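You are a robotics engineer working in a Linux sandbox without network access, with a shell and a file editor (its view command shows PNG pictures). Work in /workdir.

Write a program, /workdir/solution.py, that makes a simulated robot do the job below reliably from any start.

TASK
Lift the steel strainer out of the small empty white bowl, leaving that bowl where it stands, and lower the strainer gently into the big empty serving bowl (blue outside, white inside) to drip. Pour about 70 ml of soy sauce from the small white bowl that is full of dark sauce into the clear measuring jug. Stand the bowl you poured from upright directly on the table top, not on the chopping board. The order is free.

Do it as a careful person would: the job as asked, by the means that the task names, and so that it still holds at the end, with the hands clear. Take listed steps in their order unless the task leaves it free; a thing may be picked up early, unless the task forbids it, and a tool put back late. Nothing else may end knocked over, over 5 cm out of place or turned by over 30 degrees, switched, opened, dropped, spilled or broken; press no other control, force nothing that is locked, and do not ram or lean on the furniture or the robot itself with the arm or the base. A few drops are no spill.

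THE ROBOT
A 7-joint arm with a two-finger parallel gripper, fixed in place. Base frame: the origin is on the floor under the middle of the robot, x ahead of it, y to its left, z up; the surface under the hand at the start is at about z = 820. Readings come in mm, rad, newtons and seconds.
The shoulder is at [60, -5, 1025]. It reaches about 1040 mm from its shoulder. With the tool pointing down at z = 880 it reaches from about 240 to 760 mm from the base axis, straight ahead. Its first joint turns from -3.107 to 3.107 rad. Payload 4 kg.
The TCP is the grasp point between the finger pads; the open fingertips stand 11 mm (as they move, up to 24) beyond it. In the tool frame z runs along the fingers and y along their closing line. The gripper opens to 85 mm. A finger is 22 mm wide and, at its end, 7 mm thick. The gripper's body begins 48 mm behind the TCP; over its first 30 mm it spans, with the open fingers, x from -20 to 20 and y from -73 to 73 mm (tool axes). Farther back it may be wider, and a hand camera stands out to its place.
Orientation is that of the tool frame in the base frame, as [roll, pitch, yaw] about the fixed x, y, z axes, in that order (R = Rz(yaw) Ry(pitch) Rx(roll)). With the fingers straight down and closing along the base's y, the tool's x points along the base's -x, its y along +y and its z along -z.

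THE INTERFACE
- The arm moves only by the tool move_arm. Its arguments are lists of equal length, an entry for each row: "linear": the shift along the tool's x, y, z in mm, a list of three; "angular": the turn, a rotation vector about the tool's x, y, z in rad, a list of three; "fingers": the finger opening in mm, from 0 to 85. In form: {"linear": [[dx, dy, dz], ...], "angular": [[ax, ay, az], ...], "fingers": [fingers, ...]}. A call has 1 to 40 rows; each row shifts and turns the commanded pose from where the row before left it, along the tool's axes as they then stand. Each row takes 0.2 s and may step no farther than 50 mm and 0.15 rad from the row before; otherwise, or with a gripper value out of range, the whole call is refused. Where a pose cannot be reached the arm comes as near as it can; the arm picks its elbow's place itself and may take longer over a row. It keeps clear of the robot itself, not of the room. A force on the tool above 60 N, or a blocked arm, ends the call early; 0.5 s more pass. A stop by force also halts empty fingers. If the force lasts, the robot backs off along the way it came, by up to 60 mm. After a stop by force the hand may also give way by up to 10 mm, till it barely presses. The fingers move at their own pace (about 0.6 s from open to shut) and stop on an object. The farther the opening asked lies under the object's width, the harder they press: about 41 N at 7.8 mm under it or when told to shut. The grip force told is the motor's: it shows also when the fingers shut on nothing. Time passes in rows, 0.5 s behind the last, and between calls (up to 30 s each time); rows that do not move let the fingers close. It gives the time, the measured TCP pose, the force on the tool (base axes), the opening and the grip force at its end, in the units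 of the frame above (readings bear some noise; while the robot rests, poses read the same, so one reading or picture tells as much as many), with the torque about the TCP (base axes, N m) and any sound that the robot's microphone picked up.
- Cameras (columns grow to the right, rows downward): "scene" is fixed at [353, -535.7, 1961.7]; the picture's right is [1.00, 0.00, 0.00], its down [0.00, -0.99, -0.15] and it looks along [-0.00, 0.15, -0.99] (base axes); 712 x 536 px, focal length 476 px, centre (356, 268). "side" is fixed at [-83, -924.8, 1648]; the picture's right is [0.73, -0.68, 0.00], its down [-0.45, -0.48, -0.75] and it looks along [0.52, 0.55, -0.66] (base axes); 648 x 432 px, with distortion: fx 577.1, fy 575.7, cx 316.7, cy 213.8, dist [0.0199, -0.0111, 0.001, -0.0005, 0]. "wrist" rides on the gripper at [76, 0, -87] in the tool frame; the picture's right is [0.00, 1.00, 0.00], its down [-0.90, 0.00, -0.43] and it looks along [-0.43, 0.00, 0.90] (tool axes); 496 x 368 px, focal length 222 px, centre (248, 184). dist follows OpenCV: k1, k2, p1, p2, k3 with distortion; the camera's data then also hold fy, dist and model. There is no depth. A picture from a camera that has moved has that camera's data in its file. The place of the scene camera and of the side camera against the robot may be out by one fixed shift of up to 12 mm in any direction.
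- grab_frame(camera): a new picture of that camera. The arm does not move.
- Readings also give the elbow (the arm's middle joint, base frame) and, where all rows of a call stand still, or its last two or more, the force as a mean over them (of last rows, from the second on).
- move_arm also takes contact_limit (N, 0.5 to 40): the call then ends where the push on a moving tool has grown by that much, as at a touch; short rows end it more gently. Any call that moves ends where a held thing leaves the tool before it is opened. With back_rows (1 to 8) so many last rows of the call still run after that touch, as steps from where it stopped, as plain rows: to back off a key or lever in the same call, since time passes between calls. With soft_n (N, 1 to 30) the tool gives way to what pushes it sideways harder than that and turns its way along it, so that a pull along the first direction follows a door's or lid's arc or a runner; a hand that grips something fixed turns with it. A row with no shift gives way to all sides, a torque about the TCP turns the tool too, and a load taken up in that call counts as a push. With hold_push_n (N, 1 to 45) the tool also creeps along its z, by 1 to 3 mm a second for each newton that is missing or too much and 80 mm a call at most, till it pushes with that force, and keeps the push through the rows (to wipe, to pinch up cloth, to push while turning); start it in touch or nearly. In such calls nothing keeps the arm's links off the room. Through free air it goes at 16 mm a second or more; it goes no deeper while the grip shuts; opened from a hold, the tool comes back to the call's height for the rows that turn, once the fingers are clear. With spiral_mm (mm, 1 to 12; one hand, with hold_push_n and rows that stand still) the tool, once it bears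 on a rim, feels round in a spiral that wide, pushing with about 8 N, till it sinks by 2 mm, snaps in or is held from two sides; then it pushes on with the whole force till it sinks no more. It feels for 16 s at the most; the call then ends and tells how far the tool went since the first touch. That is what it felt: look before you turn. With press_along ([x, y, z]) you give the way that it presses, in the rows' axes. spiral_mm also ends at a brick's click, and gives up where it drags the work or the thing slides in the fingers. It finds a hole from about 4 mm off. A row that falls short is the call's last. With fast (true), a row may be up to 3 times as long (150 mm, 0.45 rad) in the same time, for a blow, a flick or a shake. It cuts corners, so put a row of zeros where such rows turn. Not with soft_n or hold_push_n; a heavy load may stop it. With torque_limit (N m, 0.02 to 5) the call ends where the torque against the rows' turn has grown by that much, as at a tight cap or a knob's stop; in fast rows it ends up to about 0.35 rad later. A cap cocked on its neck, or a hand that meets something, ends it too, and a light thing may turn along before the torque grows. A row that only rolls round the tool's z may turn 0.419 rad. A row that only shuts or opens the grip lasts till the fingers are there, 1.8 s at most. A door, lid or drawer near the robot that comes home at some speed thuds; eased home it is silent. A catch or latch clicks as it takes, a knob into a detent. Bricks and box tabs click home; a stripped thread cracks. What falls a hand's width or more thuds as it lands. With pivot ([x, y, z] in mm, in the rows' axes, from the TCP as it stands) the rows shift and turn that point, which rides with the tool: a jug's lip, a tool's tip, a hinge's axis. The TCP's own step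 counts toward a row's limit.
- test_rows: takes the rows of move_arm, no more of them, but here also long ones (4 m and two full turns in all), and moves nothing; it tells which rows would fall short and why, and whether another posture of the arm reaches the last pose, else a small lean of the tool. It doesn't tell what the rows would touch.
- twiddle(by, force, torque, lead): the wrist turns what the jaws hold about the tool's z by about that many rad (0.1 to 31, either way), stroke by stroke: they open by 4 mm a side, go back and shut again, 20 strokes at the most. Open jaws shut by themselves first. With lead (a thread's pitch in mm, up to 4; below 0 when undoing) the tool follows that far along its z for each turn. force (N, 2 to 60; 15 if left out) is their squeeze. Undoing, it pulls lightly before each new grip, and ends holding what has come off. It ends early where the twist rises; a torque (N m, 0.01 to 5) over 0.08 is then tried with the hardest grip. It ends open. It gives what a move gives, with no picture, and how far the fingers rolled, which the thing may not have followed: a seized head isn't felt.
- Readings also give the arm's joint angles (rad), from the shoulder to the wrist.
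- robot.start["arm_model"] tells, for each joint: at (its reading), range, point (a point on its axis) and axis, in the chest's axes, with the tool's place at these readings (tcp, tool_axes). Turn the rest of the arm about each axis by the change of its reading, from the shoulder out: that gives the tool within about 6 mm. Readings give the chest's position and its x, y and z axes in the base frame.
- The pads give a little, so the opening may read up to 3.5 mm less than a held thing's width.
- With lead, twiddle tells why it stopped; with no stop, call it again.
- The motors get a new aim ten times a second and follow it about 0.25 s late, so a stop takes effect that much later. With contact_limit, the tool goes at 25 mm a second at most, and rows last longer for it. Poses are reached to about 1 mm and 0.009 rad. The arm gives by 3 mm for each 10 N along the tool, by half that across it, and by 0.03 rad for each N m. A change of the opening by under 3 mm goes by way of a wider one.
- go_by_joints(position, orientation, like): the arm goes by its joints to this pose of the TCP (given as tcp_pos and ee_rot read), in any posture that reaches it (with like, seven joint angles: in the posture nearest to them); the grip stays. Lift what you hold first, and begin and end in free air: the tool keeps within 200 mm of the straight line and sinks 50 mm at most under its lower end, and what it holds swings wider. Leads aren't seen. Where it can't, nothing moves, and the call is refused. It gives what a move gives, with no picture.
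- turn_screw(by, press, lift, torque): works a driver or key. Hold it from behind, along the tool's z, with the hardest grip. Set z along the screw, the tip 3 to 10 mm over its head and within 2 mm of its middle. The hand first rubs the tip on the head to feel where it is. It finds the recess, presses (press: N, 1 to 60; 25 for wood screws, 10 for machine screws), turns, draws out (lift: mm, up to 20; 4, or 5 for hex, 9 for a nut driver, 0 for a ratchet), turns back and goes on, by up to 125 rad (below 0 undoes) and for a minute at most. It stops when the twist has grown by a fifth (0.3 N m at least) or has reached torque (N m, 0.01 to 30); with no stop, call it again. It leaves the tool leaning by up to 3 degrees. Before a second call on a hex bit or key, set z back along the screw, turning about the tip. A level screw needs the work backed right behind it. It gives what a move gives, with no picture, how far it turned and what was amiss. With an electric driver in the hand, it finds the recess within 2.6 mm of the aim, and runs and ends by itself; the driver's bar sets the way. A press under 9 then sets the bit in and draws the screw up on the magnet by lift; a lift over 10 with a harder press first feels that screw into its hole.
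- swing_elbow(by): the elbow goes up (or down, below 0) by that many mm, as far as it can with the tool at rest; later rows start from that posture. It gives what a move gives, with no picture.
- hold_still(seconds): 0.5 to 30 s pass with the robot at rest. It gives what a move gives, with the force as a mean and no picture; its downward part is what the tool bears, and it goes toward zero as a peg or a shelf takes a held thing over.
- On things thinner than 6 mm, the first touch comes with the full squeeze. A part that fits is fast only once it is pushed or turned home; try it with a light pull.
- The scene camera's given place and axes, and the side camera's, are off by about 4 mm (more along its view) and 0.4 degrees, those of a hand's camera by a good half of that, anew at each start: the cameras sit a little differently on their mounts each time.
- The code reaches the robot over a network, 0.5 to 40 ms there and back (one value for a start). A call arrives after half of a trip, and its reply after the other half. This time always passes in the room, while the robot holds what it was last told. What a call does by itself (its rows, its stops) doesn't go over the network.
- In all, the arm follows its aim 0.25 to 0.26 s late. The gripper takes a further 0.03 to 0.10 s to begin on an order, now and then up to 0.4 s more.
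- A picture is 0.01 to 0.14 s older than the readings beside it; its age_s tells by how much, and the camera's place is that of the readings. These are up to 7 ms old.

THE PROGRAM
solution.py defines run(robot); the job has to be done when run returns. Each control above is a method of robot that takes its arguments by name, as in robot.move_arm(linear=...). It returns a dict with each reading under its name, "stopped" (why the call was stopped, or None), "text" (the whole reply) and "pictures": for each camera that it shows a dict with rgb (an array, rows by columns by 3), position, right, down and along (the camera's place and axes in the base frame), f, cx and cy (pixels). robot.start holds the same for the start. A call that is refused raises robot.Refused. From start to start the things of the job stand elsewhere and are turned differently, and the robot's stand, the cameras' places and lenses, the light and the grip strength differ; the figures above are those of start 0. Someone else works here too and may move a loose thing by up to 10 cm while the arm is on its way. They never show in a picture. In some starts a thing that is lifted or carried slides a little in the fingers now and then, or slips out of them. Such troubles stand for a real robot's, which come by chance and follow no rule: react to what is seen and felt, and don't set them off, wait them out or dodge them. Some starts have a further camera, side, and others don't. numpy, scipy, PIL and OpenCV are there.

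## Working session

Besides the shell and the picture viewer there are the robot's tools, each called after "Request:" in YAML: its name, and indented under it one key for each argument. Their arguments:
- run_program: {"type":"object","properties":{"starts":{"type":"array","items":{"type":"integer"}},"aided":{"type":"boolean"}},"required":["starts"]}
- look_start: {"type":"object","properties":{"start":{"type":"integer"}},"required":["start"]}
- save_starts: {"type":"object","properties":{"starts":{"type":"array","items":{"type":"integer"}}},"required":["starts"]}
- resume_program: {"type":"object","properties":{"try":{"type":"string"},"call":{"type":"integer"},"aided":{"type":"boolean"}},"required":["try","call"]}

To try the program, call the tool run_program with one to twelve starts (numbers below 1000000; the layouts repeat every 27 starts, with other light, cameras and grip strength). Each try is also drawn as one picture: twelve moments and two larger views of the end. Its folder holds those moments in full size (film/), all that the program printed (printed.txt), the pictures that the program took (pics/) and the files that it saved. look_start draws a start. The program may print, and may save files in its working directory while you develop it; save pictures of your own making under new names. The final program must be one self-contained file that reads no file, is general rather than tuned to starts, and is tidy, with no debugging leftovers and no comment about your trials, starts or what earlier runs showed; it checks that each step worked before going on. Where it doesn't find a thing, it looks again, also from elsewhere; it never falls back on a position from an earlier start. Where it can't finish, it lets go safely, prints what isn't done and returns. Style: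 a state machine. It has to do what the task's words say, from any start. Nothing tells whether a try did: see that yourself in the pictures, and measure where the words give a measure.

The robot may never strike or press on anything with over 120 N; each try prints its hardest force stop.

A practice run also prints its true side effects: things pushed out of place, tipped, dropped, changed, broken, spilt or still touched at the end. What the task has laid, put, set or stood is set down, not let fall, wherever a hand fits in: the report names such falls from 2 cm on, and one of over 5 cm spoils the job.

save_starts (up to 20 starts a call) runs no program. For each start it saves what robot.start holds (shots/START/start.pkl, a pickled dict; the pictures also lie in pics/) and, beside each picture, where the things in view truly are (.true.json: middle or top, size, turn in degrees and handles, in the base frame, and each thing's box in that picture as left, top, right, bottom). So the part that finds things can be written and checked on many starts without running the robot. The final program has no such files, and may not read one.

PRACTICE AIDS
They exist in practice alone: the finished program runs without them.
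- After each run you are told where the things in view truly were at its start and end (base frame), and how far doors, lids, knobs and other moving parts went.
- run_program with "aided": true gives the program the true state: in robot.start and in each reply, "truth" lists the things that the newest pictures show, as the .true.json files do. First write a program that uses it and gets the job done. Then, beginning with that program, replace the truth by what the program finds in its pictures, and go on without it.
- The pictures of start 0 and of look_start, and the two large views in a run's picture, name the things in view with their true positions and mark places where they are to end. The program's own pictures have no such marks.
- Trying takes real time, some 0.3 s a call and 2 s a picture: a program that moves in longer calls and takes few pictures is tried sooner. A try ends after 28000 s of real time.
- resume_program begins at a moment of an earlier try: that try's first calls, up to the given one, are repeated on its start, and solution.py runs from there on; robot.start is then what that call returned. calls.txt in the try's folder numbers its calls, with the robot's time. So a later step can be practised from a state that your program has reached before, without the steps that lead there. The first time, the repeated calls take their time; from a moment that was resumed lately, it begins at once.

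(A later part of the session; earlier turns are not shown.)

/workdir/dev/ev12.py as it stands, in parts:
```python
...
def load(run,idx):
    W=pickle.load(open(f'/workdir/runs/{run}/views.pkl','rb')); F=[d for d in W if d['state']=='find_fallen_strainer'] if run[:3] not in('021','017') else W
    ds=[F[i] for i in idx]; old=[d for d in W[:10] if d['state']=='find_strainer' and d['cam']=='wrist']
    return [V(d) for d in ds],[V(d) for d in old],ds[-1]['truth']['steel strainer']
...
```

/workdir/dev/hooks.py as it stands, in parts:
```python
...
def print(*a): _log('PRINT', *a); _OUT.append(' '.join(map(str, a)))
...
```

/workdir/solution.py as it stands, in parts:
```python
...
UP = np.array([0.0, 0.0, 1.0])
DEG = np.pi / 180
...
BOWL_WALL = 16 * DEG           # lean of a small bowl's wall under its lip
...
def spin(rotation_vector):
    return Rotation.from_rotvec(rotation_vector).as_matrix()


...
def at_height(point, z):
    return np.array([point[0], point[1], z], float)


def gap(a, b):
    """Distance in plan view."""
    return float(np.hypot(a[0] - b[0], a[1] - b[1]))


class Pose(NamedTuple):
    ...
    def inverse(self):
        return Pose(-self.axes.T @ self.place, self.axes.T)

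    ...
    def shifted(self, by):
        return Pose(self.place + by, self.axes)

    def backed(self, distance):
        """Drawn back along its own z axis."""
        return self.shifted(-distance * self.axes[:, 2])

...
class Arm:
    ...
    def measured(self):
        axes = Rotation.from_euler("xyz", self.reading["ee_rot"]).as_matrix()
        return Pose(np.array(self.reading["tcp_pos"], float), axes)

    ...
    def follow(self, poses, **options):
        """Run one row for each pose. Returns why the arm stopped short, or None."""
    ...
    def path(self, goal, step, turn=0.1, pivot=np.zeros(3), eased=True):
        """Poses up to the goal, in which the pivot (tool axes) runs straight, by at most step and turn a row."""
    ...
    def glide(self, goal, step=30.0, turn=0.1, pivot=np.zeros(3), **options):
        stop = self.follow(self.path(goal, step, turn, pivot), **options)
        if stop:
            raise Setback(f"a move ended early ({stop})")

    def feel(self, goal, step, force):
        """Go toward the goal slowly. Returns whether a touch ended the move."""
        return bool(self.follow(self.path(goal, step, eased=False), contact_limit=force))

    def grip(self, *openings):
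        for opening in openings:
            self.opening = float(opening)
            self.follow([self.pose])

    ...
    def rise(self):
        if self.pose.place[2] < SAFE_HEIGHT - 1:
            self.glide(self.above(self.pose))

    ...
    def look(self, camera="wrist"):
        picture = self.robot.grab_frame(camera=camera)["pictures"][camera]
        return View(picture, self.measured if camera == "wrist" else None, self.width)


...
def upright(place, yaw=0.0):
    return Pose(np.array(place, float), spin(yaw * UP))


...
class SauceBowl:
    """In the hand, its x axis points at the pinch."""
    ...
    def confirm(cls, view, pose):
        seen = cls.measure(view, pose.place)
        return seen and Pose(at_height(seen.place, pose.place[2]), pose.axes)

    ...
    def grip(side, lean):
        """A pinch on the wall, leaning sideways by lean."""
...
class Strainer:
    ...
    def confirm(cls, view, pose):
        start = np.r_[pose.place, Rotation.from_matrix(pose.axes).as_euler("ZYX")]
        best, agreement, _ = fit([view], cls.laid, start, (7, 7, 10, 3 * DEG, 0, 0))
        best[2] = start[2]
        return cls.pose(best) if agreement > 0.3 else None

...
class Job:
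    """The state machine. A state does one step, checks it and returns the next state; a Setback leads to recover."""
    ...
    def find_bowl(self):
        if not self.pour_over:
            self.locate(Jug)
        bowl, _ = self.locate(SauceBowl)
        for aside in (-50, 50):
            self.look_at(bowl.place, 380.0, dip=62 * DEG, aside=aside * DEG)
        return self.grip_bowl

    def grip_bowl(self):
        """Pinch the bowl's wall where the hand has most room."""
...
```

Request:
run_program:
  starts: [200,201,202,203,204,205,206,207,208,209,210,211]

```text
start 200: the program ran to its end; ended at 500 s after 148 calls; force stops 0; side effects: none; picture: runs/030_start200/film.png
truly, at the start (base frame, mm): steel strainer middle [525.0, -376.0, 851.0], turned 142.0 degrees; serving bowl middle [401.0, -139.0, 870.0], turned -44.0 degrees; small bowl middle [412.0, -513.0, 845.0], turned -109.0 degrees; measuring jug middle [207.0, -359.0, 892.0], turned -101.0 degrees; work table top [516.0, -375.0, 820.0], turned -135.0 degrees
truly, at the end (base frame, mm): steel strainer middle [384.0, -136.0, 860.0], turned 177.0 degrees; serving bowl middle [401.0, -139.0, 870.0], turned -44.0 degrees; small bowl middle [262.0, -508.0, 841.0], turned -114.0 degrees; measuring jug middle [207.0, -359.0, 892.0], turned -101.0 degrees; work table top [516.0, -375.0, 820.0], turned -135.0 degrees; right table drawer middle [146.0, -450.0, 721.0], slid to 0.0 (shut 0.0, open 320.0); teaspoon middle [258.0, -605.0, 827.0], turned -35.0 degrees
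truly, parts that move: right table drawer slides from 0 (shut) to 320 (open) mm: 0 at the start, 0 to 0 on the way, 0 at the end; left table drawer slides from 0 (shut) to 320 (open) mm: 0 at the start, 0 to 0 on the way, 0 at the end
Done; about 75 ml poured.

start 201: the program ran to its end; ended at 854 s after 211 calls; force stops 0; side effects: spilled 36 ml or g; something was spilt; picture: runs/030_start201/film.png
truly, at the start (base frame, mm): steel strainer middle [489.0, -411.0, 851.0], turned 142.0 degrees; serving bowl middle [394.0, -134.0, 870.0], turned -43.0 degrees; small bowl middle [302.0, -423.0, 841.0], turned -35.0 degrees; measuring jug middle [48.0, -484.0, 892.0], turned 121.0 degrees; work table top [481.0, -410.0, 820.0], turned -135.0 degrees
truly, at the end (base frame, mm): steel strainer middle [377.0, -133.0, 861.0], turned -178.0 degrees; serving bowl middle [394.0, -134.0, 870.0], turned -43.0 degrees; small bowl middle [158.0, -312.0, 841.0], turned -130.0 degrees; measuring jug middle [48.0, -484.0, 892.0], turned 121.0 degrees; work table top [481.0, -410.0, 820.0], turned -135.0 degrees; teaspoon middle [223.0, -640.0, 827.0], turned -35.0 degrees; side plate middle [110.0, -732.0, 830.0], turned -135.0 degrees
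lift_bowl: the sauce bowl left the fingers
Done; about 69 ml poured.

start 202: the program ran to its end; ended at 530 s after 154 calls; force stops 0; side effects: none; picture: runs/030_start202/film.png
truly, at the start (base frame, mm): steel strainer middle [631.0, -411.0, 851.0], turned 142.0 degrees; serving bowl middle [608.0, -85.0, 870.0], turned -135.0 degrees; small bowl middle [540.0, -569.0, 845.0], turned 46.0 degrees; measuring jug middle [188.0, -446.0, 892.0], turned -78.0 degrees; work table top [622.0, -410.0, 820.0], turned -135.0 degrees
truly, at the end (base frame, mm): steel strainer middle [591.0, -84.0, 861.0], turned 173.0 degrees; serving bowl middle [608.0, -85.0, 870.0], turned -135.0 degrees; small bowl middle [344.0, -295.0, 841.0], turned -148.0 degrees; measuring jug middle [188.0, -446.0, 892.0], turned -78.0 degrees; work table top [622.0, -410.0, 820.0], turned -135.0 degrees; right table drawer middle [252.0, -485.0, 721.0], slid to 0.0 (shut 0.0, open 320.0)
truly, parts that move: right table drawer slides from 0 (shut) to 320 (open) mm: 0 at the start, 0 to 0 on the way, 0 at the end
Done; about 72 ml poured.

start 203: the program ran to its end; ended at 515 s after 180 calls; force stops 0; side effects: none; picture: runs/030_start203/film.png
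truly, at the start (base frame, mm): steel strainer middle [560.0, -411.0, 851.0], turned 142.0 degrees; serving bowl middle [542.0, 21.0, 870.0], turned 141.0 degrees; small bowl middle [492.0, -575.0, 845.0], turned -87.0 degrees; measuring jug middle [323.0, -443.0, 892.0], turned 26.0 degrees; work table top [552.0, -410.0, 820.0], turned -135.0 degrees
truly, at the end (base frame, mm): steel strainer middle [526.0, 14.0, 861.0], turned -172.0 degrees; serving bowl middle [542.0, 21.0, 870.0], turned 141.0 degrees; small bowl middle [365.0, -254.0, 841.0], turned 130.0 degrees; measuring jug middle [323.0, -443.0, 892.0], turned 26.0 degrees; work table top [552.0, -410.0, 820.0], turned -135.0 degrees
lift_strainer: the strainer left the fingers
Done; about 65 ml poured.

start 204: the program ran to its end; ended at 666 s after 168 calls; force stops 0; side effects: none; picture: runs/030_start204/film.png
truly, at the start (base frame, mm): steel strainer middle [595.0, -376.0, 851.0], turned 142.0 degrees; serving bowl middle [530.0, -9.0, 870.0], turned 36.0 degrees; small bowl middle [543.0, -537.0, 845.0], turned 164.0 degrees; measuring jug middle [206.0, -388.0, 892.0], turned 126.0 degrees; work table top [587.0, -375.0, 820.0], turned -135.0 degrees
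truly, at the end (base frame, mm): steel strainer middle [513.0, -8.0, 861.0], turned 179.0 degrees; serving bowl middle [530.0, -9.0, 870.0], turned 36.0 degrees; small bowl middle [368.0, -273.0, 841.0], turned -23.0 degrees; measuring jug middle [206.0, -388.0, 892.0], turned 126.0 degrees; work table top [587.0, -375.0, 820.0], turned -135.0 degrees; right table drawer middle [216.0, -450.0, 721.0], slid to 0.0 (shut 0.0, open 320.0); teaspoon middle [329.0, -605.0, 827.0], turned -35.0 degrees
truly, parts that move: right table drawer slides from 0 (shut) to 320 (open) mm: 0 at the start, 0 to 0 on the way, 0 at the end; left table drawer slides from 0 (shut) to 320 (open) mm: 0 at the start, 0 to 0 on the way, 0 at the end
Done; about 67 ml poured.

start 205: the program ran to its end; ended at 1401 s after 384 calls; force stops 0; side effects: spilled 52 ml or g; something was spilt; picture: runs/030_start205/film.png
truly, at the start (base frame, mm): steel strainer middle [737.0, 105.0, 851.0], turned -173.0 degrees; serving bowl middle [437.0, 288.0, 870.0], turned 76.0 degrees; small bowl middle [894.0, -187.0, 841.0], turned -162.0 degrees; measuring jug middle [428.0, -291.0, 892.0], turned -77.0 degrees; work table top [730.0, 100.0, 820.0], turned -90.0 degrees
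truly, at the end (base frame, mm): steel strainer middle [424.0, 277.0, 861.0], turned -141.0 degrees; serving bowl middle [437.0, 288.0, 870.0], turned 76.0 degrees; small bowl middle [473.0, -33.0, 841.0], turned -33.0 degrees; measuring jug middle [428.0, -291.0, 892.0], turned -77.0 degrees; work table top [730.0, 100.0, 820.0], turned -90.0 degrees; aluminium pot middle [808.0, 247.0, 876.0], turned 92.0 degrees; small bowl middle [786.0, 105.0, 845.0], turned 92.0 degrees; wooden spoon middle [760.0, 445.0, 828.0], turned -4.0 degrees; chopping board middle [778.0, 35.0, 822.0], turned 91.0 degrees; sauce ladle middle [770.0, 520.0, 850.0], turned 7.0 degrees; mortar middle [1055.0, 240.0, 865.0], turned -90.0 degrees
truly, parts that move: right table drawer slides from 0 (shut) to 320 (open) mm: 0 at the start, 0 to 0 on the way, 0 at the end; dial turns from 0 (shut) to 355 (open) degrees: 0 at the start, 0 to 0 on the way, 0 at the end; kitchen scale tare button slides from 0 (shut) to 2 (open) mm: -0 at the start, -0 to -0 on the way, -0 at the end
lift_bowl: the sauce bowl left the fingers
check_bowl: the sauce bowl is not found
find_bowl: the sauce bowl is not found
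Not done: the pour is not as asked (65 ml left the bowl)
Not done: the sauce bowl has not been stood on the table top

start 206: the program ran to its end; ended at 571 s after 156 calls; force stops 0; side effects: none; picture: runs/030_start206/film.png
truly, at the start (base frame, mm): steel strainer middle [687.0, 55.0, 851.0], turned -173.0 degrees; serving bowl middle [440.0, 270.0, 870.0], turned -90.0 degrees; small bowl middle [737.0, -101.0, 845.0], turned 100.0 degrees; measuring jug middle [411.0, 11.0, 892.0], turned 89.0 degrees; work table top [680.0, 50.0, 820.0], turned -90.0 degrees
truly, at the end (base frame, mm): steel strainer middle [429.0, 257.0, 861.0], turned -138.0 degrees; serving bowl middle [440.0, 270.0, 870.0], turned -90.0 degrees; small bowl middle [527.0, -158.0, 841.0], turned 139.0 degrees; measuring jug middle [411.0, 11.0, 892.0], turned 89.0 degrees; work table top [680.0, 50.0, 820.0], turned -90.0 degrees
Done; about 66 ml poured.

start 207: the program ran to its end; ended at 513 s after 150 calls; force stops 0; side effects: none; picture: runs/030_start207/film.png
truly, at the start (base frame, mm): steel strainer middle [595.0, -376.0, 851.0], turned 142.0 degrees; serving bowl middle [423.0, -107.0, 870.0], turned -39.0 degrees; small bowl middle [554.0, -684.0, 841.0], turned -112.0 degrees; measuring jug middle [182.0, -323.0, 892.0], turned -62.0 degrees; work table top [587.0, -375.0, 820.0], turned -135.0 degrees
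truly, at the end (base frame, mm): steel strainer middle [407.0, -102.0, 861.0], turned 163.0 degrees; serving bowl middle [423.0, -107.0, 870.0], turned -39.0 degrees; small bowl middle [315.0, -455.0, 841.0], turned -33.0 degrees; measuring jug middle [182.0, -323.0, 892.0], turned -62.0 degrees; work table top [587.0, -375.0, 820.0], turned -135.0 degrees
Done; about 73 ml poured.

start 208: the program ran to its end; ended at 714 s after 168 calls; force stops 0; side effects: none; picture: runs/030_start208/film.png
truly, at the start (base frame, mm): steel strainer middle [631.0, -411.0, 851.0], turned 142.0 degrees; serving bowl middle [556.0, -31.0, 870.0], turned 47.0 degrees; small bowl middle [414.0, -451.0, 841.0], turned 167.0 degrees; measuring jug middle [320.0, -241.0, 892.0], turned -90.0 degrees; work table top [622.0, -410.0, 820.0], turned -135.0 degrees
truly, at the end (base frame, mm): steel strainer middle [539.0, -30.0, 861.0], turned 177.0 degrees; serving bowl middle [556.0, -31.0, 870.0], turned 47.0 degrees; small bowl middle [509.0, -289.0, 841.0], turned -78.0 degrees; measuring jug middle [320.0, -241.0, 892.0], turned -90.0 degrees; work table top [622.0, -410.0, 820.0], turned -135.0 degrees
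Done; about 76 ml poured.

start 209: the program ran to its end; ended at 585 s after 158 calls; force stops 0; side effects: none; picture: runs/030_start209/film.png
truly, at the start (base frame, mm): steel strainer middle [525.0, -376.0, 851.0], turned 142.0 degrees; serving bowl middle [432.0, -36.0, 870.0], turned -146.0 degrees; small bowl middle [461.0, -547.0, 845.0], turned 155.0 degrees; measuring jug middle [172.0, -331.0, 892.0], turned -142.0 degrees; work table top [516.0, -375.0, 820.0], turned -135.0 degrees
truly, at the end (base frame, mm): steel strainer middle [416.0, -40.0, 860.0], turned -166.0 degrees; serving bowl middle [432.0, -36.0, 870.0], turned -146.0 degrees; small bowl middle [374.0, -268.0, 841.0], turned -81.0 degrees; measuring jug middle [172.0, -331.0, 892.0], turned -142.0 degrees; work table top [516.0, -375.0, 820.0], turned -135.0 degrees
Done; about 67 ml poured.

start 210: the program ran to its end; ended at 575 s after 156 calls; force stops 0; side effects: none; picture: runs/030_start210/film.png
truly, at the start (base frame, mm): steel strainer middle [560.0, -411.0, 851.0], turned 142.0 degrees; serving bowl middle [499.0, -63.0, 870.0], turned 144.0 degrees; small bowl middle [487.0, -566.0, 845.0], turned 13.0 degrees; measuring jug middle [325.0, -309.0, 892.0], turned -92.0 degrees; work table top [552.0, -410.0, 820.0], turned -135.0 degrees
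truly, at the end (base frame, mm): steel strainer middle [482.0, -60.0, 861.0], turned 176.0 degrees; serving bowl middle [499.0, -63.0, 870.0], turned 144.0 degrees; small bowl middle [312.0, -509.0, 841.0], turned 50.0 degrees; measuring jug middle [325.0, -309.0, 892.0], turned -92.0 degrees; work table top [552.0, -410.0, 820.0], turned -135.0 degrees
Done; about 74 ml poured.

start 211: the program ran to its end; ended at 457 s after 148 calls; force stops 0; side effects: none; picture: runs/030_start211/film.png
truly, at the start (base frame, mm): steel strainer middle [560.0, -411.0, 851.0], turned 142.0 degrees; serving bowl middle [371.0, -184.0, 870.0], turned -42.0 degrees; small bowl middle [554.0, -689.0, 841.0], turned -85.0 degrees; measuring jug middle [91.0, -487.0, 892.0], turned -112.0 degrees; work table top [552.0, -410.0, 820.0], turned -135.0 degrees
truly, at the end (base frame, mm): steel strainer middle [362.0, -171.0, 861.0], turned 124.0 degrees; serving bowl middle [371.0, -184.0, 870.0], turned -42.0 degrees; small bowl middle [299.0, -399.0, 841.0], turned 22.0 degrees; measuring jug middle [91.0, -487.0, 892.0], turned -112.0 degrees; work table top [552.0, -410.0, 820.0], turned -135.0 degrees; teaspoon middle [294.0, -640.0, 827.0], turned -35.0 degrees; side plate middle [180.0, -732.0, 830.0], turned -135.0 degrees
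Done; about 72 ml poured.
```

```bash
cd /workdir; ls runs/030_start201 runs/030_start201/film; ls runs/030_start201/pics | head -100 | tr '\n' ' '; sed -n 50,85p runs/030_start201/calls.txt | cut -c1-200
```

```text
runs/030_start201:
calls.txt
film
film.png
pics
printed.txt
solution.py

runs/030_start201/film:
00_0s.png
01_13s.png
02_39s.png
03_66s.png
04_93s.png
05_129s.png
06_179s.png
07_259s.png
08_397s.png
09_538s.png
10_678s.png
11_854s.png
000_scene.json 000_scene.png 000_side.json 000_side.png 000_wrist.json 000_wrist.png 004_wrist.json 004_wrist.png 005_scene.json 005_scene.png 006_side.json 006_side.png 008_wrist.json 008_wrist.png 011_wrist.json 011_wrist.png 012_scene.json 012_scene.png 013_side.json 013_side.png 016_wrist.json 016_wrist.png 020_wrist.json 020_wrist.png 027_wrist.json 027_wrist.png 033_wrist.json 033_wrist.png 035_wrist.json 035_wrist.png 038_wrist.json 038_wrist.png 040_wrist.json 040_wrist.png 042_wrist.json 042_wrist.png 045_wrist.json 045_wrist.png 047_wrist.json 047_wrist.png 050_wrist.json 050_wrist.png 051_wrist.json 051_wrist.png 053_wrist.json 053_wrist.png 056_wrist.json 056_wrist.png 065_wrist.json 065_wrist.png 069_wrist.json 069_wrist.png 073_wrist.json 073_wrist.png 078_wrist.json 078_wrist.png 083_wrist.json 083_wrist.png 088_wrist.json 088_wrist.png 096_wrist.json 096_wrist.png 102_wrist.json 102_wrist.png 105_wrist.json 105_wrist.png 112_wrist.json 112_wrist.png 115_wrist.json 115_wrist.png 120_wrist.json 120_wrist.png 125_wrist.json 125_wrist.png 129_wrist.json 129_wrist.png 137_wrist.json 137_wrist.png 143_wrist.json 143_wrist.png 145_wrist.json 145_wrist.png 148_wrist.json 148_wrist.png 150_wrist.json 150_wrist.png 152_wrist.json 152_wrist.png 154_wrist.json 154_wrist.png 161_wrist.json 161_wrist.png 163_wrist.json 163_wrist.png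 165_wrist.json 165_wrist.png 166_wrist.json 166_wrist.png 168_wrist.json 168_wrist.png 50 75.1 s move_arm
51 77.2 s move_arm
52 80.0 s go_by_joints
53 80.0 s grab_frame
54 81.2 s move_arm
55 88.0 s go_by_joints
56 88.1 s grab_frame
57 92.5 s go_by_joints
58 93.2 s move_arm
59 93.3 s grab_frame
60 94.2 s move_arm
61 100.5 s go_by_joints
62 101.4 s move_arm
63 101.4 s grab_frame
64 102.2 s move_arm
65 114.0 s go_by_joints
66 114.8 s move_arm
67 114.8 s grab_frame
68 115.6 s move_arm
69 121.9 s go_by_joints
70 122.7 s move_arm
71 122.7 s grab_frame
72 129.0 s move_arm
73 129.8 s move_arm
74 131.4 s go_by_joints
75 133.3 s move_arm
76 137.7 s move_arm
77 137.8 s grab_frame
78 141.1 s move_arm
79 142.1 s move_arm
80 143.0 s move_arm
81 144.0 s move_arm
82 144.9 s move_arm
83 145.0 s grab_frame
84 146.8 s move_arm
85 146.8 s grab_frame
```

View /workdir/runs/030_start205/film.png

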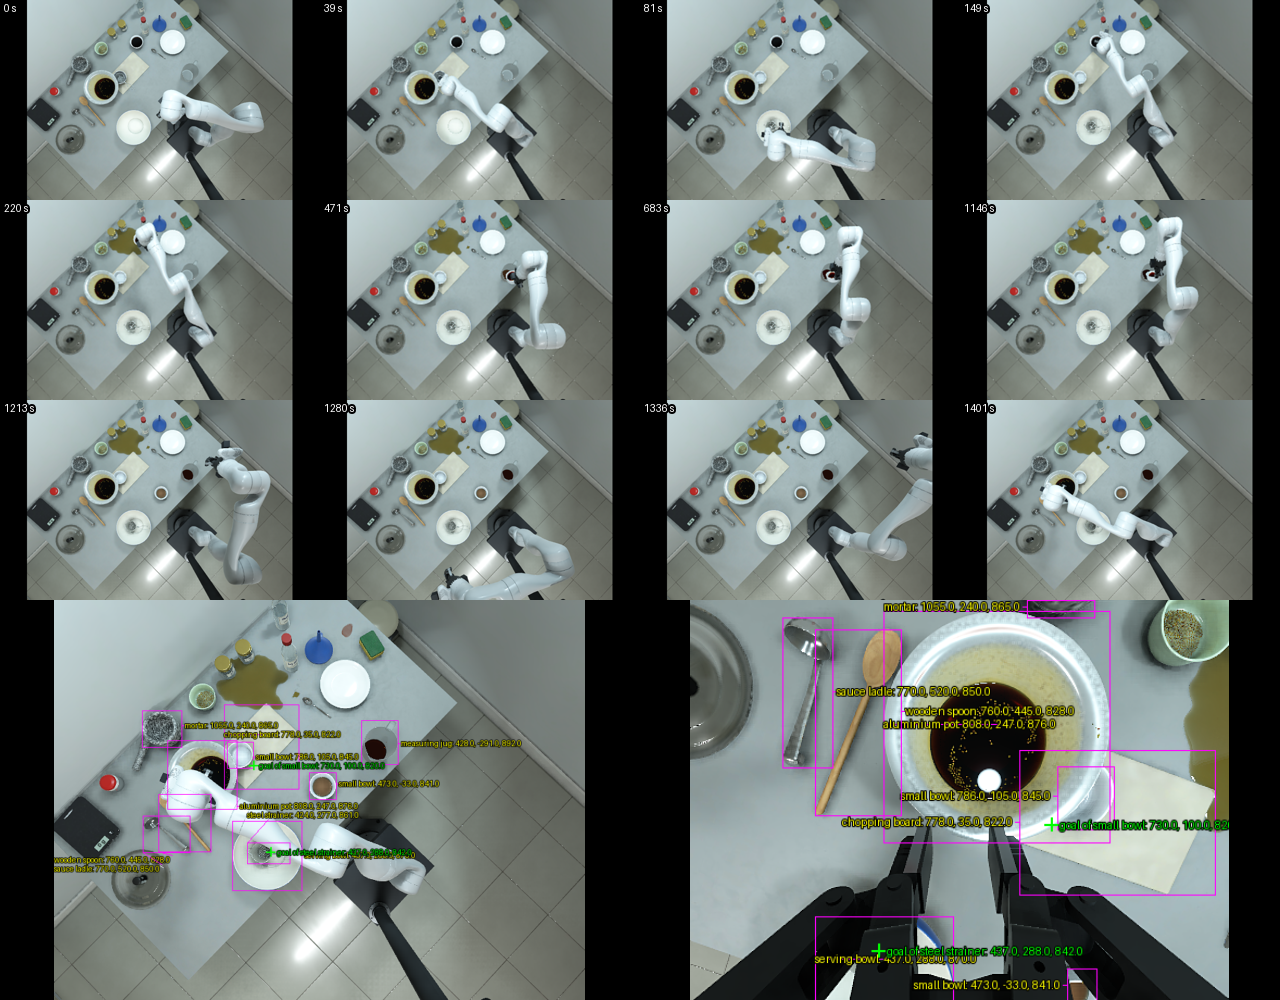

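```bash
cd /workdir; sed -n 84,95p runs/030_start201/calls.txt; cat runs/030_start201/pics/088_wrist.json | head -c 600; echo; ls runs/030_start205/pics | grep png | sed -n 25,45p | tr '\n' ' ';  sed -n 84,100p runs/030_start205/calls.txt; python3 - <<'E'
import cv2,numpy as np,glob,json
for r in ('030_start201','030_start205'):
    fs=sorted(glob.glob(f'runs/{r}/pics/*_wrist.png'))
    print(r,[(f.split('/')[-1][:3],round(json.load(open(f[:-4]+'.json'))['position'][2])) for f in fs][18:34])
E
```

```text
84 146.8 s move_arm
85 146.8 s grab_frame
86 149.4 s move_arm
87 150.1 s move_arm
88 152.5 s move_arm
89 153.6 s move_arm
90 155.3 s go_by_joints
91 155.3 s grab_frame
92 157.6 s go_by_joints
93 158.3 s move_arm
94 158.3 s grab_frame
95 159.3 s move_arm
{"position": [302.3, -419.8, 1193.6], "right": [-0.8671, -0.4981, -0.0031], "down": [-0.4879, 0.8482, 0.2065], "along": [-0.1003, 0.1805, -0.9785], "f": 221.7, "cx": 248.0, "cy": 184.0, "age_s": 0.022}
065_wrist.png 069_wrist.png 073_wrist.png 078_wrist.png 083_wrist.png 088_wrist.png 096_wrist.png 102_wrist.png 105_wrist.png 112_wrist.png 115_wrist.png 120_wrist.png 125_wrist.png 129_wrist.png 137_wrist.png 143_wrist.png 145_wrist.png 148_wrist.png 150_wrist.png 152_wrist.png 155_wrist.png 84 148.6 s move_arm
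85 148.7 s grab_frame
86 151.3 s move_arm
87 152.0 s move_arm
88 154.5 s move_arm
89 155.7 s move_arm
90 159.2 s go_by_joints
91 159.3 s grab_frame
92 163.4 s go_by_joints
93 164.4 s move_arm
94 164.4 s grab_frame
95 165.5 s move_arm
96 170.0 s go_by_joints
97 170.8 s move_arm
98 170.9 s grab_frame
99 171.6 s move_arm
100 179.8 s go_by_joints
030_start201 [('065', 1248), ('069', 1225), ('073', 1193), ('078', 1199), ('083', 1199), ('088', 1194), ('096', 989), ('102', 951), ('105', 962), ('112', 1225), ('115', 1193), ('120', 1199), ('125', 1200), ('129', 1193), ('137', 994), ('143', 955)]
030_start205 [('065', 1251), ('069', 1225), ('073', 1187), ('078', 1179), ('083', 1178), ('088', 1187), ('096', 1008), ('102', 975), ('105', 984), ('112', 1225), ('115', 1187), ('120', 1198), ('125', 1200), ('129', 1187), ('137', 994), ('143', 957)]
```

```bash
cd /workdir; cat > dev/exp_slip.py <<'E'

DEPTH, SHUT = __DEPTH__, __SHUT__
def _grip(side, lean):
    g = _grip0(side, lean); up = spin((0.0, BOWL_WALL, 0.0)).T[2]
    return g._replace(tool=g.tool.shifted((17 - DEPTH) / up[2] * up), closing=(17, 13, 9, SHUT))
_grip0 = SauceBowl.grip; SauceBowl.grip = staticmethod(_grip)
def run(robot):
    job = Job(robot); arm = job.arm; T = {}
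    for t in robot.start['truth']:
        if t['name'] == 'small bowl' and 'small bowl' in T: continue
        T[t['name']] = t
    st = next(t for t in robot.start['truth'] if t['name'] == 'steel strainer')['centre']
    b = [t for t in robot.start['truth'] if t['name'] == 'small bowl' and gap(t['centre'], st) > 75][0]
    for K, t in ((SauceBowl, b), (Jug, T['measuring jug']), (ServingBowl, T['serving bowl'])): job.known[K] = upright(at_height(t['centre'], K.top))
    job.pour_over = True; arm.grip(30); out = []
    job.find_bowl(); job.grip_bowl(); tool = arm.pose; grip = job.hold.grip
    out.append(f'lean {np.arcsin(grip.tool.axes[1, 2]) / DEG:.0f}')
    for n in range(5):
        arm.follow(arm.path(tool.shifted(10 * UP), 3.0, 0.06)); w = arm.width
        stop = arm.follow(arm.path(tool.shifted(70 * UP), 10.0, 0.06))
        if not stop and arm.width > 0.8: stop = arm.follow(arm.path(tool.shifted(90 * UP), 10.0, 0.06))
        if stop or arm.width < 0.8:
            out.append(f'SLIP lift {n} at {arm.measured.place[2] - tool.place[2]:.0f} {(stop or "")[8:18]} w {w}')
            arm.rise(); break
        arm.glide(tool.shifted(14 * UP), 12.0); arm.feel(tool, 2.0, 2.5); arm.grip(11, 26); arm.glide(tool.backed(45), 15.0)
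        pose = SauceBowl.confirm(arm.look(), tool @ grip.tool.inverse())
        if not pose: out.append('lost'); break
        tool = pose @ grip.tool; arm.grip(30); arm.feel(tool, 3.0, 4.0); arm.grip(*grip.closing)
    else:
        arm.grip(11, 26); arm.glide(tool.backed(45), 15.0); arm.rise()
    print(*out)
E
mk(){ sed "s/__DEPTH__/$1/; s/__SHUT__/$2/" dev/exp_slip.py | cat dev/final_v1.py - > solution.py; }; mk 17 0
```

```text
(no output)
```

Request:
run_program:
  starts: [141,137,148,201,205,147,203,27,124]
  aided: true

```text
start 141: the program crashed; ended at 66 s after 32 calls; force stops 0; side effects: spilled 40 ml or g; something was spilt; picture: runs/031_start141/film.png
truly, at the start (base frame, mm): steel strainer middle [595.0, -376.0, 851.0], turned 142.0 degrees; serving bowl middle [469.0, -74.0, 870.0], turned -37.0 degrees; small bowl middle [671.0, -566.0, 841.0], turned -111.0 degrees; measuring jug middle [221.0, -370.0, 892.0], turned -155.0 degrees; work table top [587.0, -375.0, 820.0], turned -135.0 degrees
truly, at the end (base frame, mm): steel strainer middle [595.0, -376.0, 851.0], turned 142.0 degrees; serving bowl middle [469.0, -74.0, 870.0], turned -37.0 degrees; small bowl middle [648.0, -532.0, 844.0], turned -119.0 degrees; measuring jug middle [221.0, -370.0, 892.0], turned -155.0 degrees; work table top [587.0, -375.0, 820.0], turned -135.0 degrees; chopping board middle [575.0, -455.0, 822.0], turned 47.0 degrees; small bowl middle [630.0, -411.0, 845.0], turned 47.0 degrees; green bowl middle [778.0, -643.0, 841.0], turned -135.0 degrees; aluminium pot middle [747.0, -326.0, 876.0], turned 47.0 degrees; lid middle [690.0, -760.0, 887.0], turned -125.0 degrees; salt jar middle [690.0, -760.0, 855.0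], turned -125.0 degrees; mortar middle [916.0, -505.0, 865.0], turned -135.0 degrees; lid middle [612.0, -824.0, 887.0], turned -141.0 degrees; sugar jar middle [612.0, -824.0, 855.0], turned -141.0 degrees; teaspoon middle [329.0, -605.0, 827.0], turned -35.0 degrees; lid middle [431.0, -785.0, 998.0], turned -147.0 degrees
Traceback (most recent call last):
  File "solution.py", line 1455, in run
    arm.rise(); break
    ~~~~~~~~^^
  File "solution.py", line 253, in rise
    self.glide(self.above(self.pose))
    ~~~~~~~~~~^^^^^^^^^^^^^^^^^^^^^^^
  File "solution.py", line 231, in glide
    raise Setback(f"a move ended early ({stop})")
<run_path>.Setback: a move ended early (stopped in row 2: the held thing left the tool; the commanded pose is now the measured one)

start 137: the program ran to its end; ended at 133 s after 76 calls; force stops 0; side effects: spilled 48 ml or g; something was spilt; picture: runs/031_start137/film.png
truly, at the start (base frame, mm): steel strainer middle [595.0, -376.0, 851.0], turned 142.0 degrees; serving bowl middle [568.0, 19.0, 870.0], turned 130.0 degrees; small bowl middle [609.0, -655.0, 841.0], turned -123.0 degrees; measuring jug middle [302.0, -180.0, 892.0], turned 18.0 degrees; work table top [587.0, -375.0, 820.0], turned -135.0 degrees
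truly, at the end (base frame, mm): steel strainer middle [595.0, -376.0, 851.0], turned 142.0 degrees; serving bowl middle [568.0, 19.0, 870.0], turned 130.0 degrees; small bowl middle [576.0, -661.0, 841.0], turned -119.0 degrees; measuring jug middle [302.0, -180.0, 892.0], turned 18.0 degrees; work table top [587.0, -375.0, 820.0], turned -135.0 degrees; lid middle [431.0, -785.0, 998.0], turned -147.0 degrees; sauce bottle middle [431.0, -785.0, 911.0], turned -147.0 degrees; lid middle [690.0, -760.0, 887.0], turned -125.0 degrees; lid middle [612.0, -824.0, 887.0], turned -141.0 degrees; salt jar middle [690.0, -760.0, 855.0], turned -125.0 degrees; chopping board middle [575.0, -455.0, 822.0], turned 47.0 degrees; sugar jar middle [612.0, -824.0, 855.0], turned -141.0 degrees; teaspoon middle [329.0, -605.0, 827.0], turned -35.0 degrees; small bowl middle [630.0, -411.0, 845.0], turned 47.0 degrees; green bowl middle [778.0, -643.0, 841.0], turned -135.0 degrees; lid middle [467.0, -962.0, 998.0], turned -127.0 degrees
lean 24 SLIP lift 3 at 69 in row 10: w 5.6

start 148: the program ran to its end; ended at 176 s after 107 calls; force stops 0; side effects: none; picture: runs/031_start148/film.png
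truly, at the start (base frame, mm): steel strainer middle [631.0, -411.0, 851.0], turned 142.0 degrees; serving bowl middle [608.0, -85.0, 870.0], turned -135.0 degrees; small bowl middle [540.0, -569.0, 845.0], turned 46.0 degrees; measuring jug middle [188.0, -446.0, 892.0], turned -78.0 degrees; work table top [622.0, -410.0, 820.0], turned -135.0 degrees
truly, at the end (base frame, mm): steel strainer middle [631.0, -411.0, 851.0], turned 142.0 degrees; serving bowl middle [608.0, -85.0, 870.0], turned -135.0 degrees; small bowl middle [528.0, -575.0, 845.0], turned 34.0 degrees; measuring jug middle [188.0, -446.0, 892.0], turned -78.0 degrees; work table top [622.0, -410.0, 820.0], turned -135.0 degrees; lid middle [467.0, -820.0, 998.0], turned -147.0 degrees; teaspoon middle [364.0, -640.0, 827.0], turned -35.0 degrees; chopping board middle [610.0, -490.0, 822.0], turned 47.0 degrees; small bowl middle [665.0, -446.0, 845.0], turned 47.0 degrees; sauce bottle middle [467.0, -820.0, 911.0], turned -147.0 degrees; side plate middle [251.0, -732.0, 830.0], turned -135.0 degrees; lid middle [725.0, -795.0, 887.0], turned -125.0 degrees; lid middle [647.0, -859.0, 887.0], turned -141.0 degrees; aluminium pot middle [782.0, -361.0, 876.0], turned 47.0 degrees; salt jar middle [725.0, -795.0, 855.0], turned -125.0 degrees; funnel middle [354.0, -891.0, 882.0], turned -95.0 degrees
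lean 0

start 201: the program ran to its end; ended at 180 s after 107 calls; force stops 0; side effects: none; picture: runs/031_start201/film.png
truly, at the start (base frame, mm): steel strainer middle [489.0, -411.0, 851.0], turned 142.0 degrees; serving bowl middle [394.0, -134.0, 870.0], turned -43.0 degrees; small bowl middle [302.0, -423.0, 841.0], turned -35.0 degrees; measuring jug middle [48.0, -484.0, 892.0], turned 121.0 degrees; work table top [481.0, -410.0, 820.0], turned -135.0 degrees
truly, at the end (base frame, mm): steel strainer middle [489.0, -411.0, 851.0], turned 142.0 degrees; serving bowl middle [394.0, -134.0, 870.0], turned -43.0 degrees; small bowl middle [305.0, -416.0, 841.0], turned -25.0 degrees; measuring jug middle [48.0, -484.0, 892.0], turned 121.0 degrees; work table top [481.0, -410.0, 820.0], turned -135.0 degrees; chopping board middle [469.0, -490.0, 822.0], turned 47.0 degrees; small bowl middle [524.0, -446.0, 845.0], turned 47.0 degrees; teaspoon middle [223.0, -640.0, 827.0], turned -35.0 degrees; aluminium pot middle [641.0, -361.0, 876.0], turned 47.0 degrees
lean 0

start 205: the program ran to its end; ended at 187 s after 107 calls; force stops 0; side effects: none; picture: runs/031_start205/film.png
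truly, at the start (base frame, mm): steel strainer middle [737.0, 105.0, 851.0], turned -173.0 degrees; serving bowl middle [437.0, 288.0, 870.0], turned 76.0 degrees; small bowl middle [894.0, -187.0, 841.0], turned -162.0 degrees; measuring jug middle [428.0, -291.0, 892.0], turned -77.0 degrees; work table top [730.0, 100.0, 820.0], turned -90.0 degrees
truly, at the end (base frame, mm): steel strainer middle [737.0, 105.0, 851.0], turned -173.0 degrees; serving bowl middle [437.0, 288.0, 870.0], turned 76.0 degrees; small bowl middle [872.0, -208.0, 841.0], turned 161.0 degrees; measuring jug middle [428.0, -291.0, 892.0], turned -77.0 degrees; work table top [730.0, 100.0, 820.0], turned -90.0 degrees; lid middle [910.0, -300.0, 998.0], turned -102.0 degrees; teaspoon middle [710.0, -245.0, 827.0], turned 10.0 degrees; sauce bottle middle [910.0, -300.0, 911.0], turned -102.0 degrees; side plate middle [695.0, -390.0, 830.0], turned -90.0 degrees; chopping board middle [778.0, 35.0, 822.0], turned 92.0 degrees; funnel middle [880.0, -430.0, 882.0], turned -50.0 degrees; lid middle [1065.0, -200.0, 887.0], turned -96.0 degrees; small bowl middle [786.0, 105.0, 845.0], turned 92.0 degrees; lid middle [1075.0, -100.0, 887.0], turned -80.0 degrees; sugar jar middle [1065.0, -200.0, 855.0], turned -96.0 degrees; salt jar middle [1075.0, -100.0, 855.0], turned -80.0 degrees
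lean -24

start 147: the program crashed; ended at 154 s after 92 calls; force stops 0; side effects: spilled 48 ml or g; something was spilt; picture: runs/031_start147/film.png
truly, at the start (base frame, mm): steel strainer middle [489.0, -411.0, 851.0], turned 142.0 degrees; serving bowl middle [394.0, -134.0, 870.0], turned -43.0 degrees; small bowl middle [302.0, -423.0, 841.0], turned -35.0 degrees; measuring jug middle [48.0, -484.0, 892.0], turned 121.0 degrees; work table top [481.0, -410.0, 820.0], turned -135.0 degrees
truly, at the end (base frame, mm): steel strainer middle [489.0, -411.0, 851.0], turned 142.0 degrees; serving bowl middle [394.0, -134.0, 870.0], turned -43.0 degrees; small bowl middle [247.0, -430.0, 841.0], turned -46.0 degrees; measuring jug middle [48.0, -484.0, 892.0], turned 121.0 degrees; work table top [481.0, -410.0, 820.0], turned -135.0 degrees; teaspoon middle [223.0, -640.0, 827.0], turned -35.0 degrees; chopping board middle [469.0, -490.0, 822.0], turned 47.0 degrees; small bowl middle [524.0, -446.0, 845.0], turned 47.0 degrees; side plate middle [110.0, -732.0, 830.0], turned -135.0 degrees; sauce bottle middle [325.0, -820.0, 911.0], turned -147.0 degrees; aluminium pot middle [641.0, -361.0, 876.0], turned 47.0 degrees
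Traceback (most recent call last):
  File "solution.py", line 1455, in run
    arm.rise(); break
    ~~~~~~~~^^
  File "solution.py", line 253, in rise
    self.glide(self.above(self.pose))
    ~~~~~~~~~~^^^^^^^^^^^^^^^^^^^^^^^
  File "solution.py", line 231, in glide
    raise Setback(f"a move ended early ({stop})")
<run_path>.Setback: a move ended early (stopped in row 1: the held thing left the tool; the commanded pose is now the measured one)

start 203: the program ran to its end; ended at 170 s after 107 calls; force stops 0; side effects: none; picture: runs/031_start203/film.png
truly, at the start (base frame, mm): steel strainer middle [560.0, -411.0, 851.0], turned 142.0 degrees; serving bowl middle [542.0, 21.0, 870.0], turned 141.0 degrees; small bowl middle [492.0, -575.0, 845.0], turned -87.0 degrees; measuring jug middle [323.0, -443.0, 892.0], turned 26.0 degrees; work table top [552.0, -410.0, 820.0], turned -135.0 degrees
truly, at the end (base frame, mm): steel strainer middle [560.0, -411.0, 851.0], turned 142.0 degrees; serving bowl middle [542.0, 21.0, 870.0], turned 141.0 degrees; small bowl middle [484.0, -567.0, 845.0], turned -82.0 degrees; measuring jug middle [323.0, -443.0, 892.0], turned 26.0 degrees; work table top [552.0, -410.0, 820.0], turned -135.0 degrees; lid middle [396.0, -820.0, 998.0], turned -147.0 degrees; chopping board middle [539.0, -490.0, 822.0], turned 47.0 degrees; teaspoon middle [294.0, -640.0, 827.0], turned -35.0 degrees; small bowl middle [594.0, -446.0, 845.0], turned 47.0 degrees; sauce bottle middle [396.0, -820.0, 911.0], turned -147.0 degrees; lid middle [654.0, -795.0, 887.0], turned -125.0 degrees; lid middle [576.0, -859.0, 887.0], turned -141.0 degrees; side plate middle [180.0, -732.0, 830.0], turned -135.0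 degrees; aluminium pot middle [711.0, -361.0, 876.0], turned 47.0 degrees; salt jar middle [654.0, -795.0, 855.0], turned -125.0 degrees; sugar jar middle [576.0, -859.0, 855.0], turned -141.0 degrees
lean 0

start 27: the program ran to its end; ended at 187 s after 107 calls; force stops 0; side effects: none; picture: runs/031_start27/film.png
truly, at the start (base frame, mm): steel strainer middle [595.0, -447.0, 851.0], turned 142.0 degrees; serving bowl middle [379.0, -223.0, 870.0], turned -139.0 degrees; small bowl middle [519.0, -758.0, 841.0], turned 61.0 degrees; measuring jug middle [208.0, -435.0, 892.0], turned 89.0 degrees; work table top [587.0, -445.0, 820.0], turned -135.0 degrees
truly, at the end (base frame, mm): steel strainer middle [595.0, -447.0, 851.0], turned 142.0 degrees; serving bowl middle [379.0, -223.0, 870.0], turned -139.0 degrees; small bowl middle [494.0, -748.0, 841.0], turned 67.0 degrees; measuring jug middle [208.0, -435.0, 892.0], turned 89.0 degrees; work table top [587.0, -445.0, 820.0], turned -135.0 degrees; lid middle [431.0, -856.0, 998.0], turned -147.0 degrees; sauce bottle middle [431.0, -856.0, 911.0], turned -147.0 degrees; teaspoon middle [329.0, -675.0, 827.0], turned -35.0 degrees; chopping board middle [575.0, -526.0, 822.0], turned 47.0 degrees; side plate middle [216.0, -767.0, 830.0], turned -135.0 degrees; lid middle [612.0, -894.0, 887.0], turned -141.0 degrees; funnel middle [318.0, -926.0, 882.0], turned -95.0 degrees; lid middle [467.0, -1032.0, 998.0], turned -127.0 degrees; lid middle [689.0, -831.0, 887.0], turned -125.0 degrees; sugar jar middle [612.0, -894.0, 855.0], turned -141.0 degrees; small bowl middle [630.0, -482.0, 845.0], turned 47.0 degrees
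lean 24

start 124: the program ran to its end; ended at 179 s after 107 calls; force stops 0; side effects: none; picture: runs/031_start124/film.png
truly, at the start (base frame, mm): steel strainer middle [737.0, 105.0, 851.0], turned -173.0 degrees; serving bowl middle [437.0, 288.0, 870.0], turned 75.0 degrees; small bowl middle [894.0, -187.0, 841.0], turned -162.0 degrees; measuring jug middle [428.0, -291.0, 892.0], turned -77.0 degrees; work table top [730.0, 100.0, 820.0], turned -90.0 degrees
truly, at the end (base frame, mm): steel strainer middle [737.0, 105.0, 851.0], turned -173.0 degrees; serving bowl middle [437.0, 288.0, 870.0], turned 75.0 degrees; small bowl middle [888.0, -175.0, 841.0], turned -144.0 degrees; measuring jug middle [428.0, -291.0, 892.0], turned -77.0 degrees; work table top [730.0, 100.0, 820.0], turned -90.0 degrees; lid middle [910.0, -300.0, 998.0], turned -102.0 degrees; sauce bottle middle [910.0, -300.0, 911.0], turned -102.0 degrees; teaspoon middle [710.0, -245.0, 827.0], turned 10.0 degrees; lid middle [1065.0, -200.0, 887.0], turned -96.0 degrees; funnel middle [880.0, -430.0, 882.0], turned -50.0 degrees; lid middle [1060.0, -400.0, 998.0], turned -82.0 degrees; chopping board middle [778.0, 35.0, 822.0], turned 91.0 degrees; lid middle [1075.0, -100.0, 887.0], turned -80.0 degrees; side plate middle [695.0, -390.0, 830.0], turned -90.0 degrees; sugar jar middle [1065.0, -200.0, 855.0], turned -96.0 degrees; salt jar middle [1075.0, -100.0, 855.0], turned -80.0 degrees
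lean 24
```

```bash
cd /workdir; sed -i 's/for n in range(5)/for n in range(10)/; s/            arm.rise(); break/            arm.wait(2); out.append(f"force {arm.reading[\x27mean force\x27]}"); break/' dev/exp_slip.py; mk(){ sed "s/__DEPTH__/$1/; s/__SHUT__/$2/" dev/exp_slip.py | cat dev/final_v1.py - > solution.py; }; mk 14 0; tail -22 solution.py | head -12
```

```text
        if t['name'] == 'small bowl' and 'small bowl' in T: continue
        T[t['name']] = t
    st = next(t for t in robot.start['truth'] if t['name'] == 'steel strainer')['centre']
    b = [t for t in robot.start['truth'] if t['name'] == 'small bowl' and gap(t['centre'], st) > 75][0]
    for K, t in ((SauceBowl, b), (Jug, T['measuring jug']), (ServingBowl, T['serving bowl'])): job.known[K] = upright(at_height(t['centre'], K.top))
    job.pour_over = True; arm.grip(30); out = []
    job.find_bowl(); job.grip_bowl(); tool = arm.pose; grip = job.hold.grip
    out.append(f'lean {np.arcsin(grip.tool.axes[1, 2]) / DEG:.0f}')
    for n in range(10):
        arm.follow(arm.path(tool.shifted(10 * UP), 3.0, 0.06)); w = arm.width
        stop = arm.follow(arm.path(tool.shifted(70 * UP), 10.0, 0.06))
        if not stop and arm.width > 0.8: stop = arm.follow(arm.path(tool.shifted(90 * UP), 10.0, 0.06))
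```

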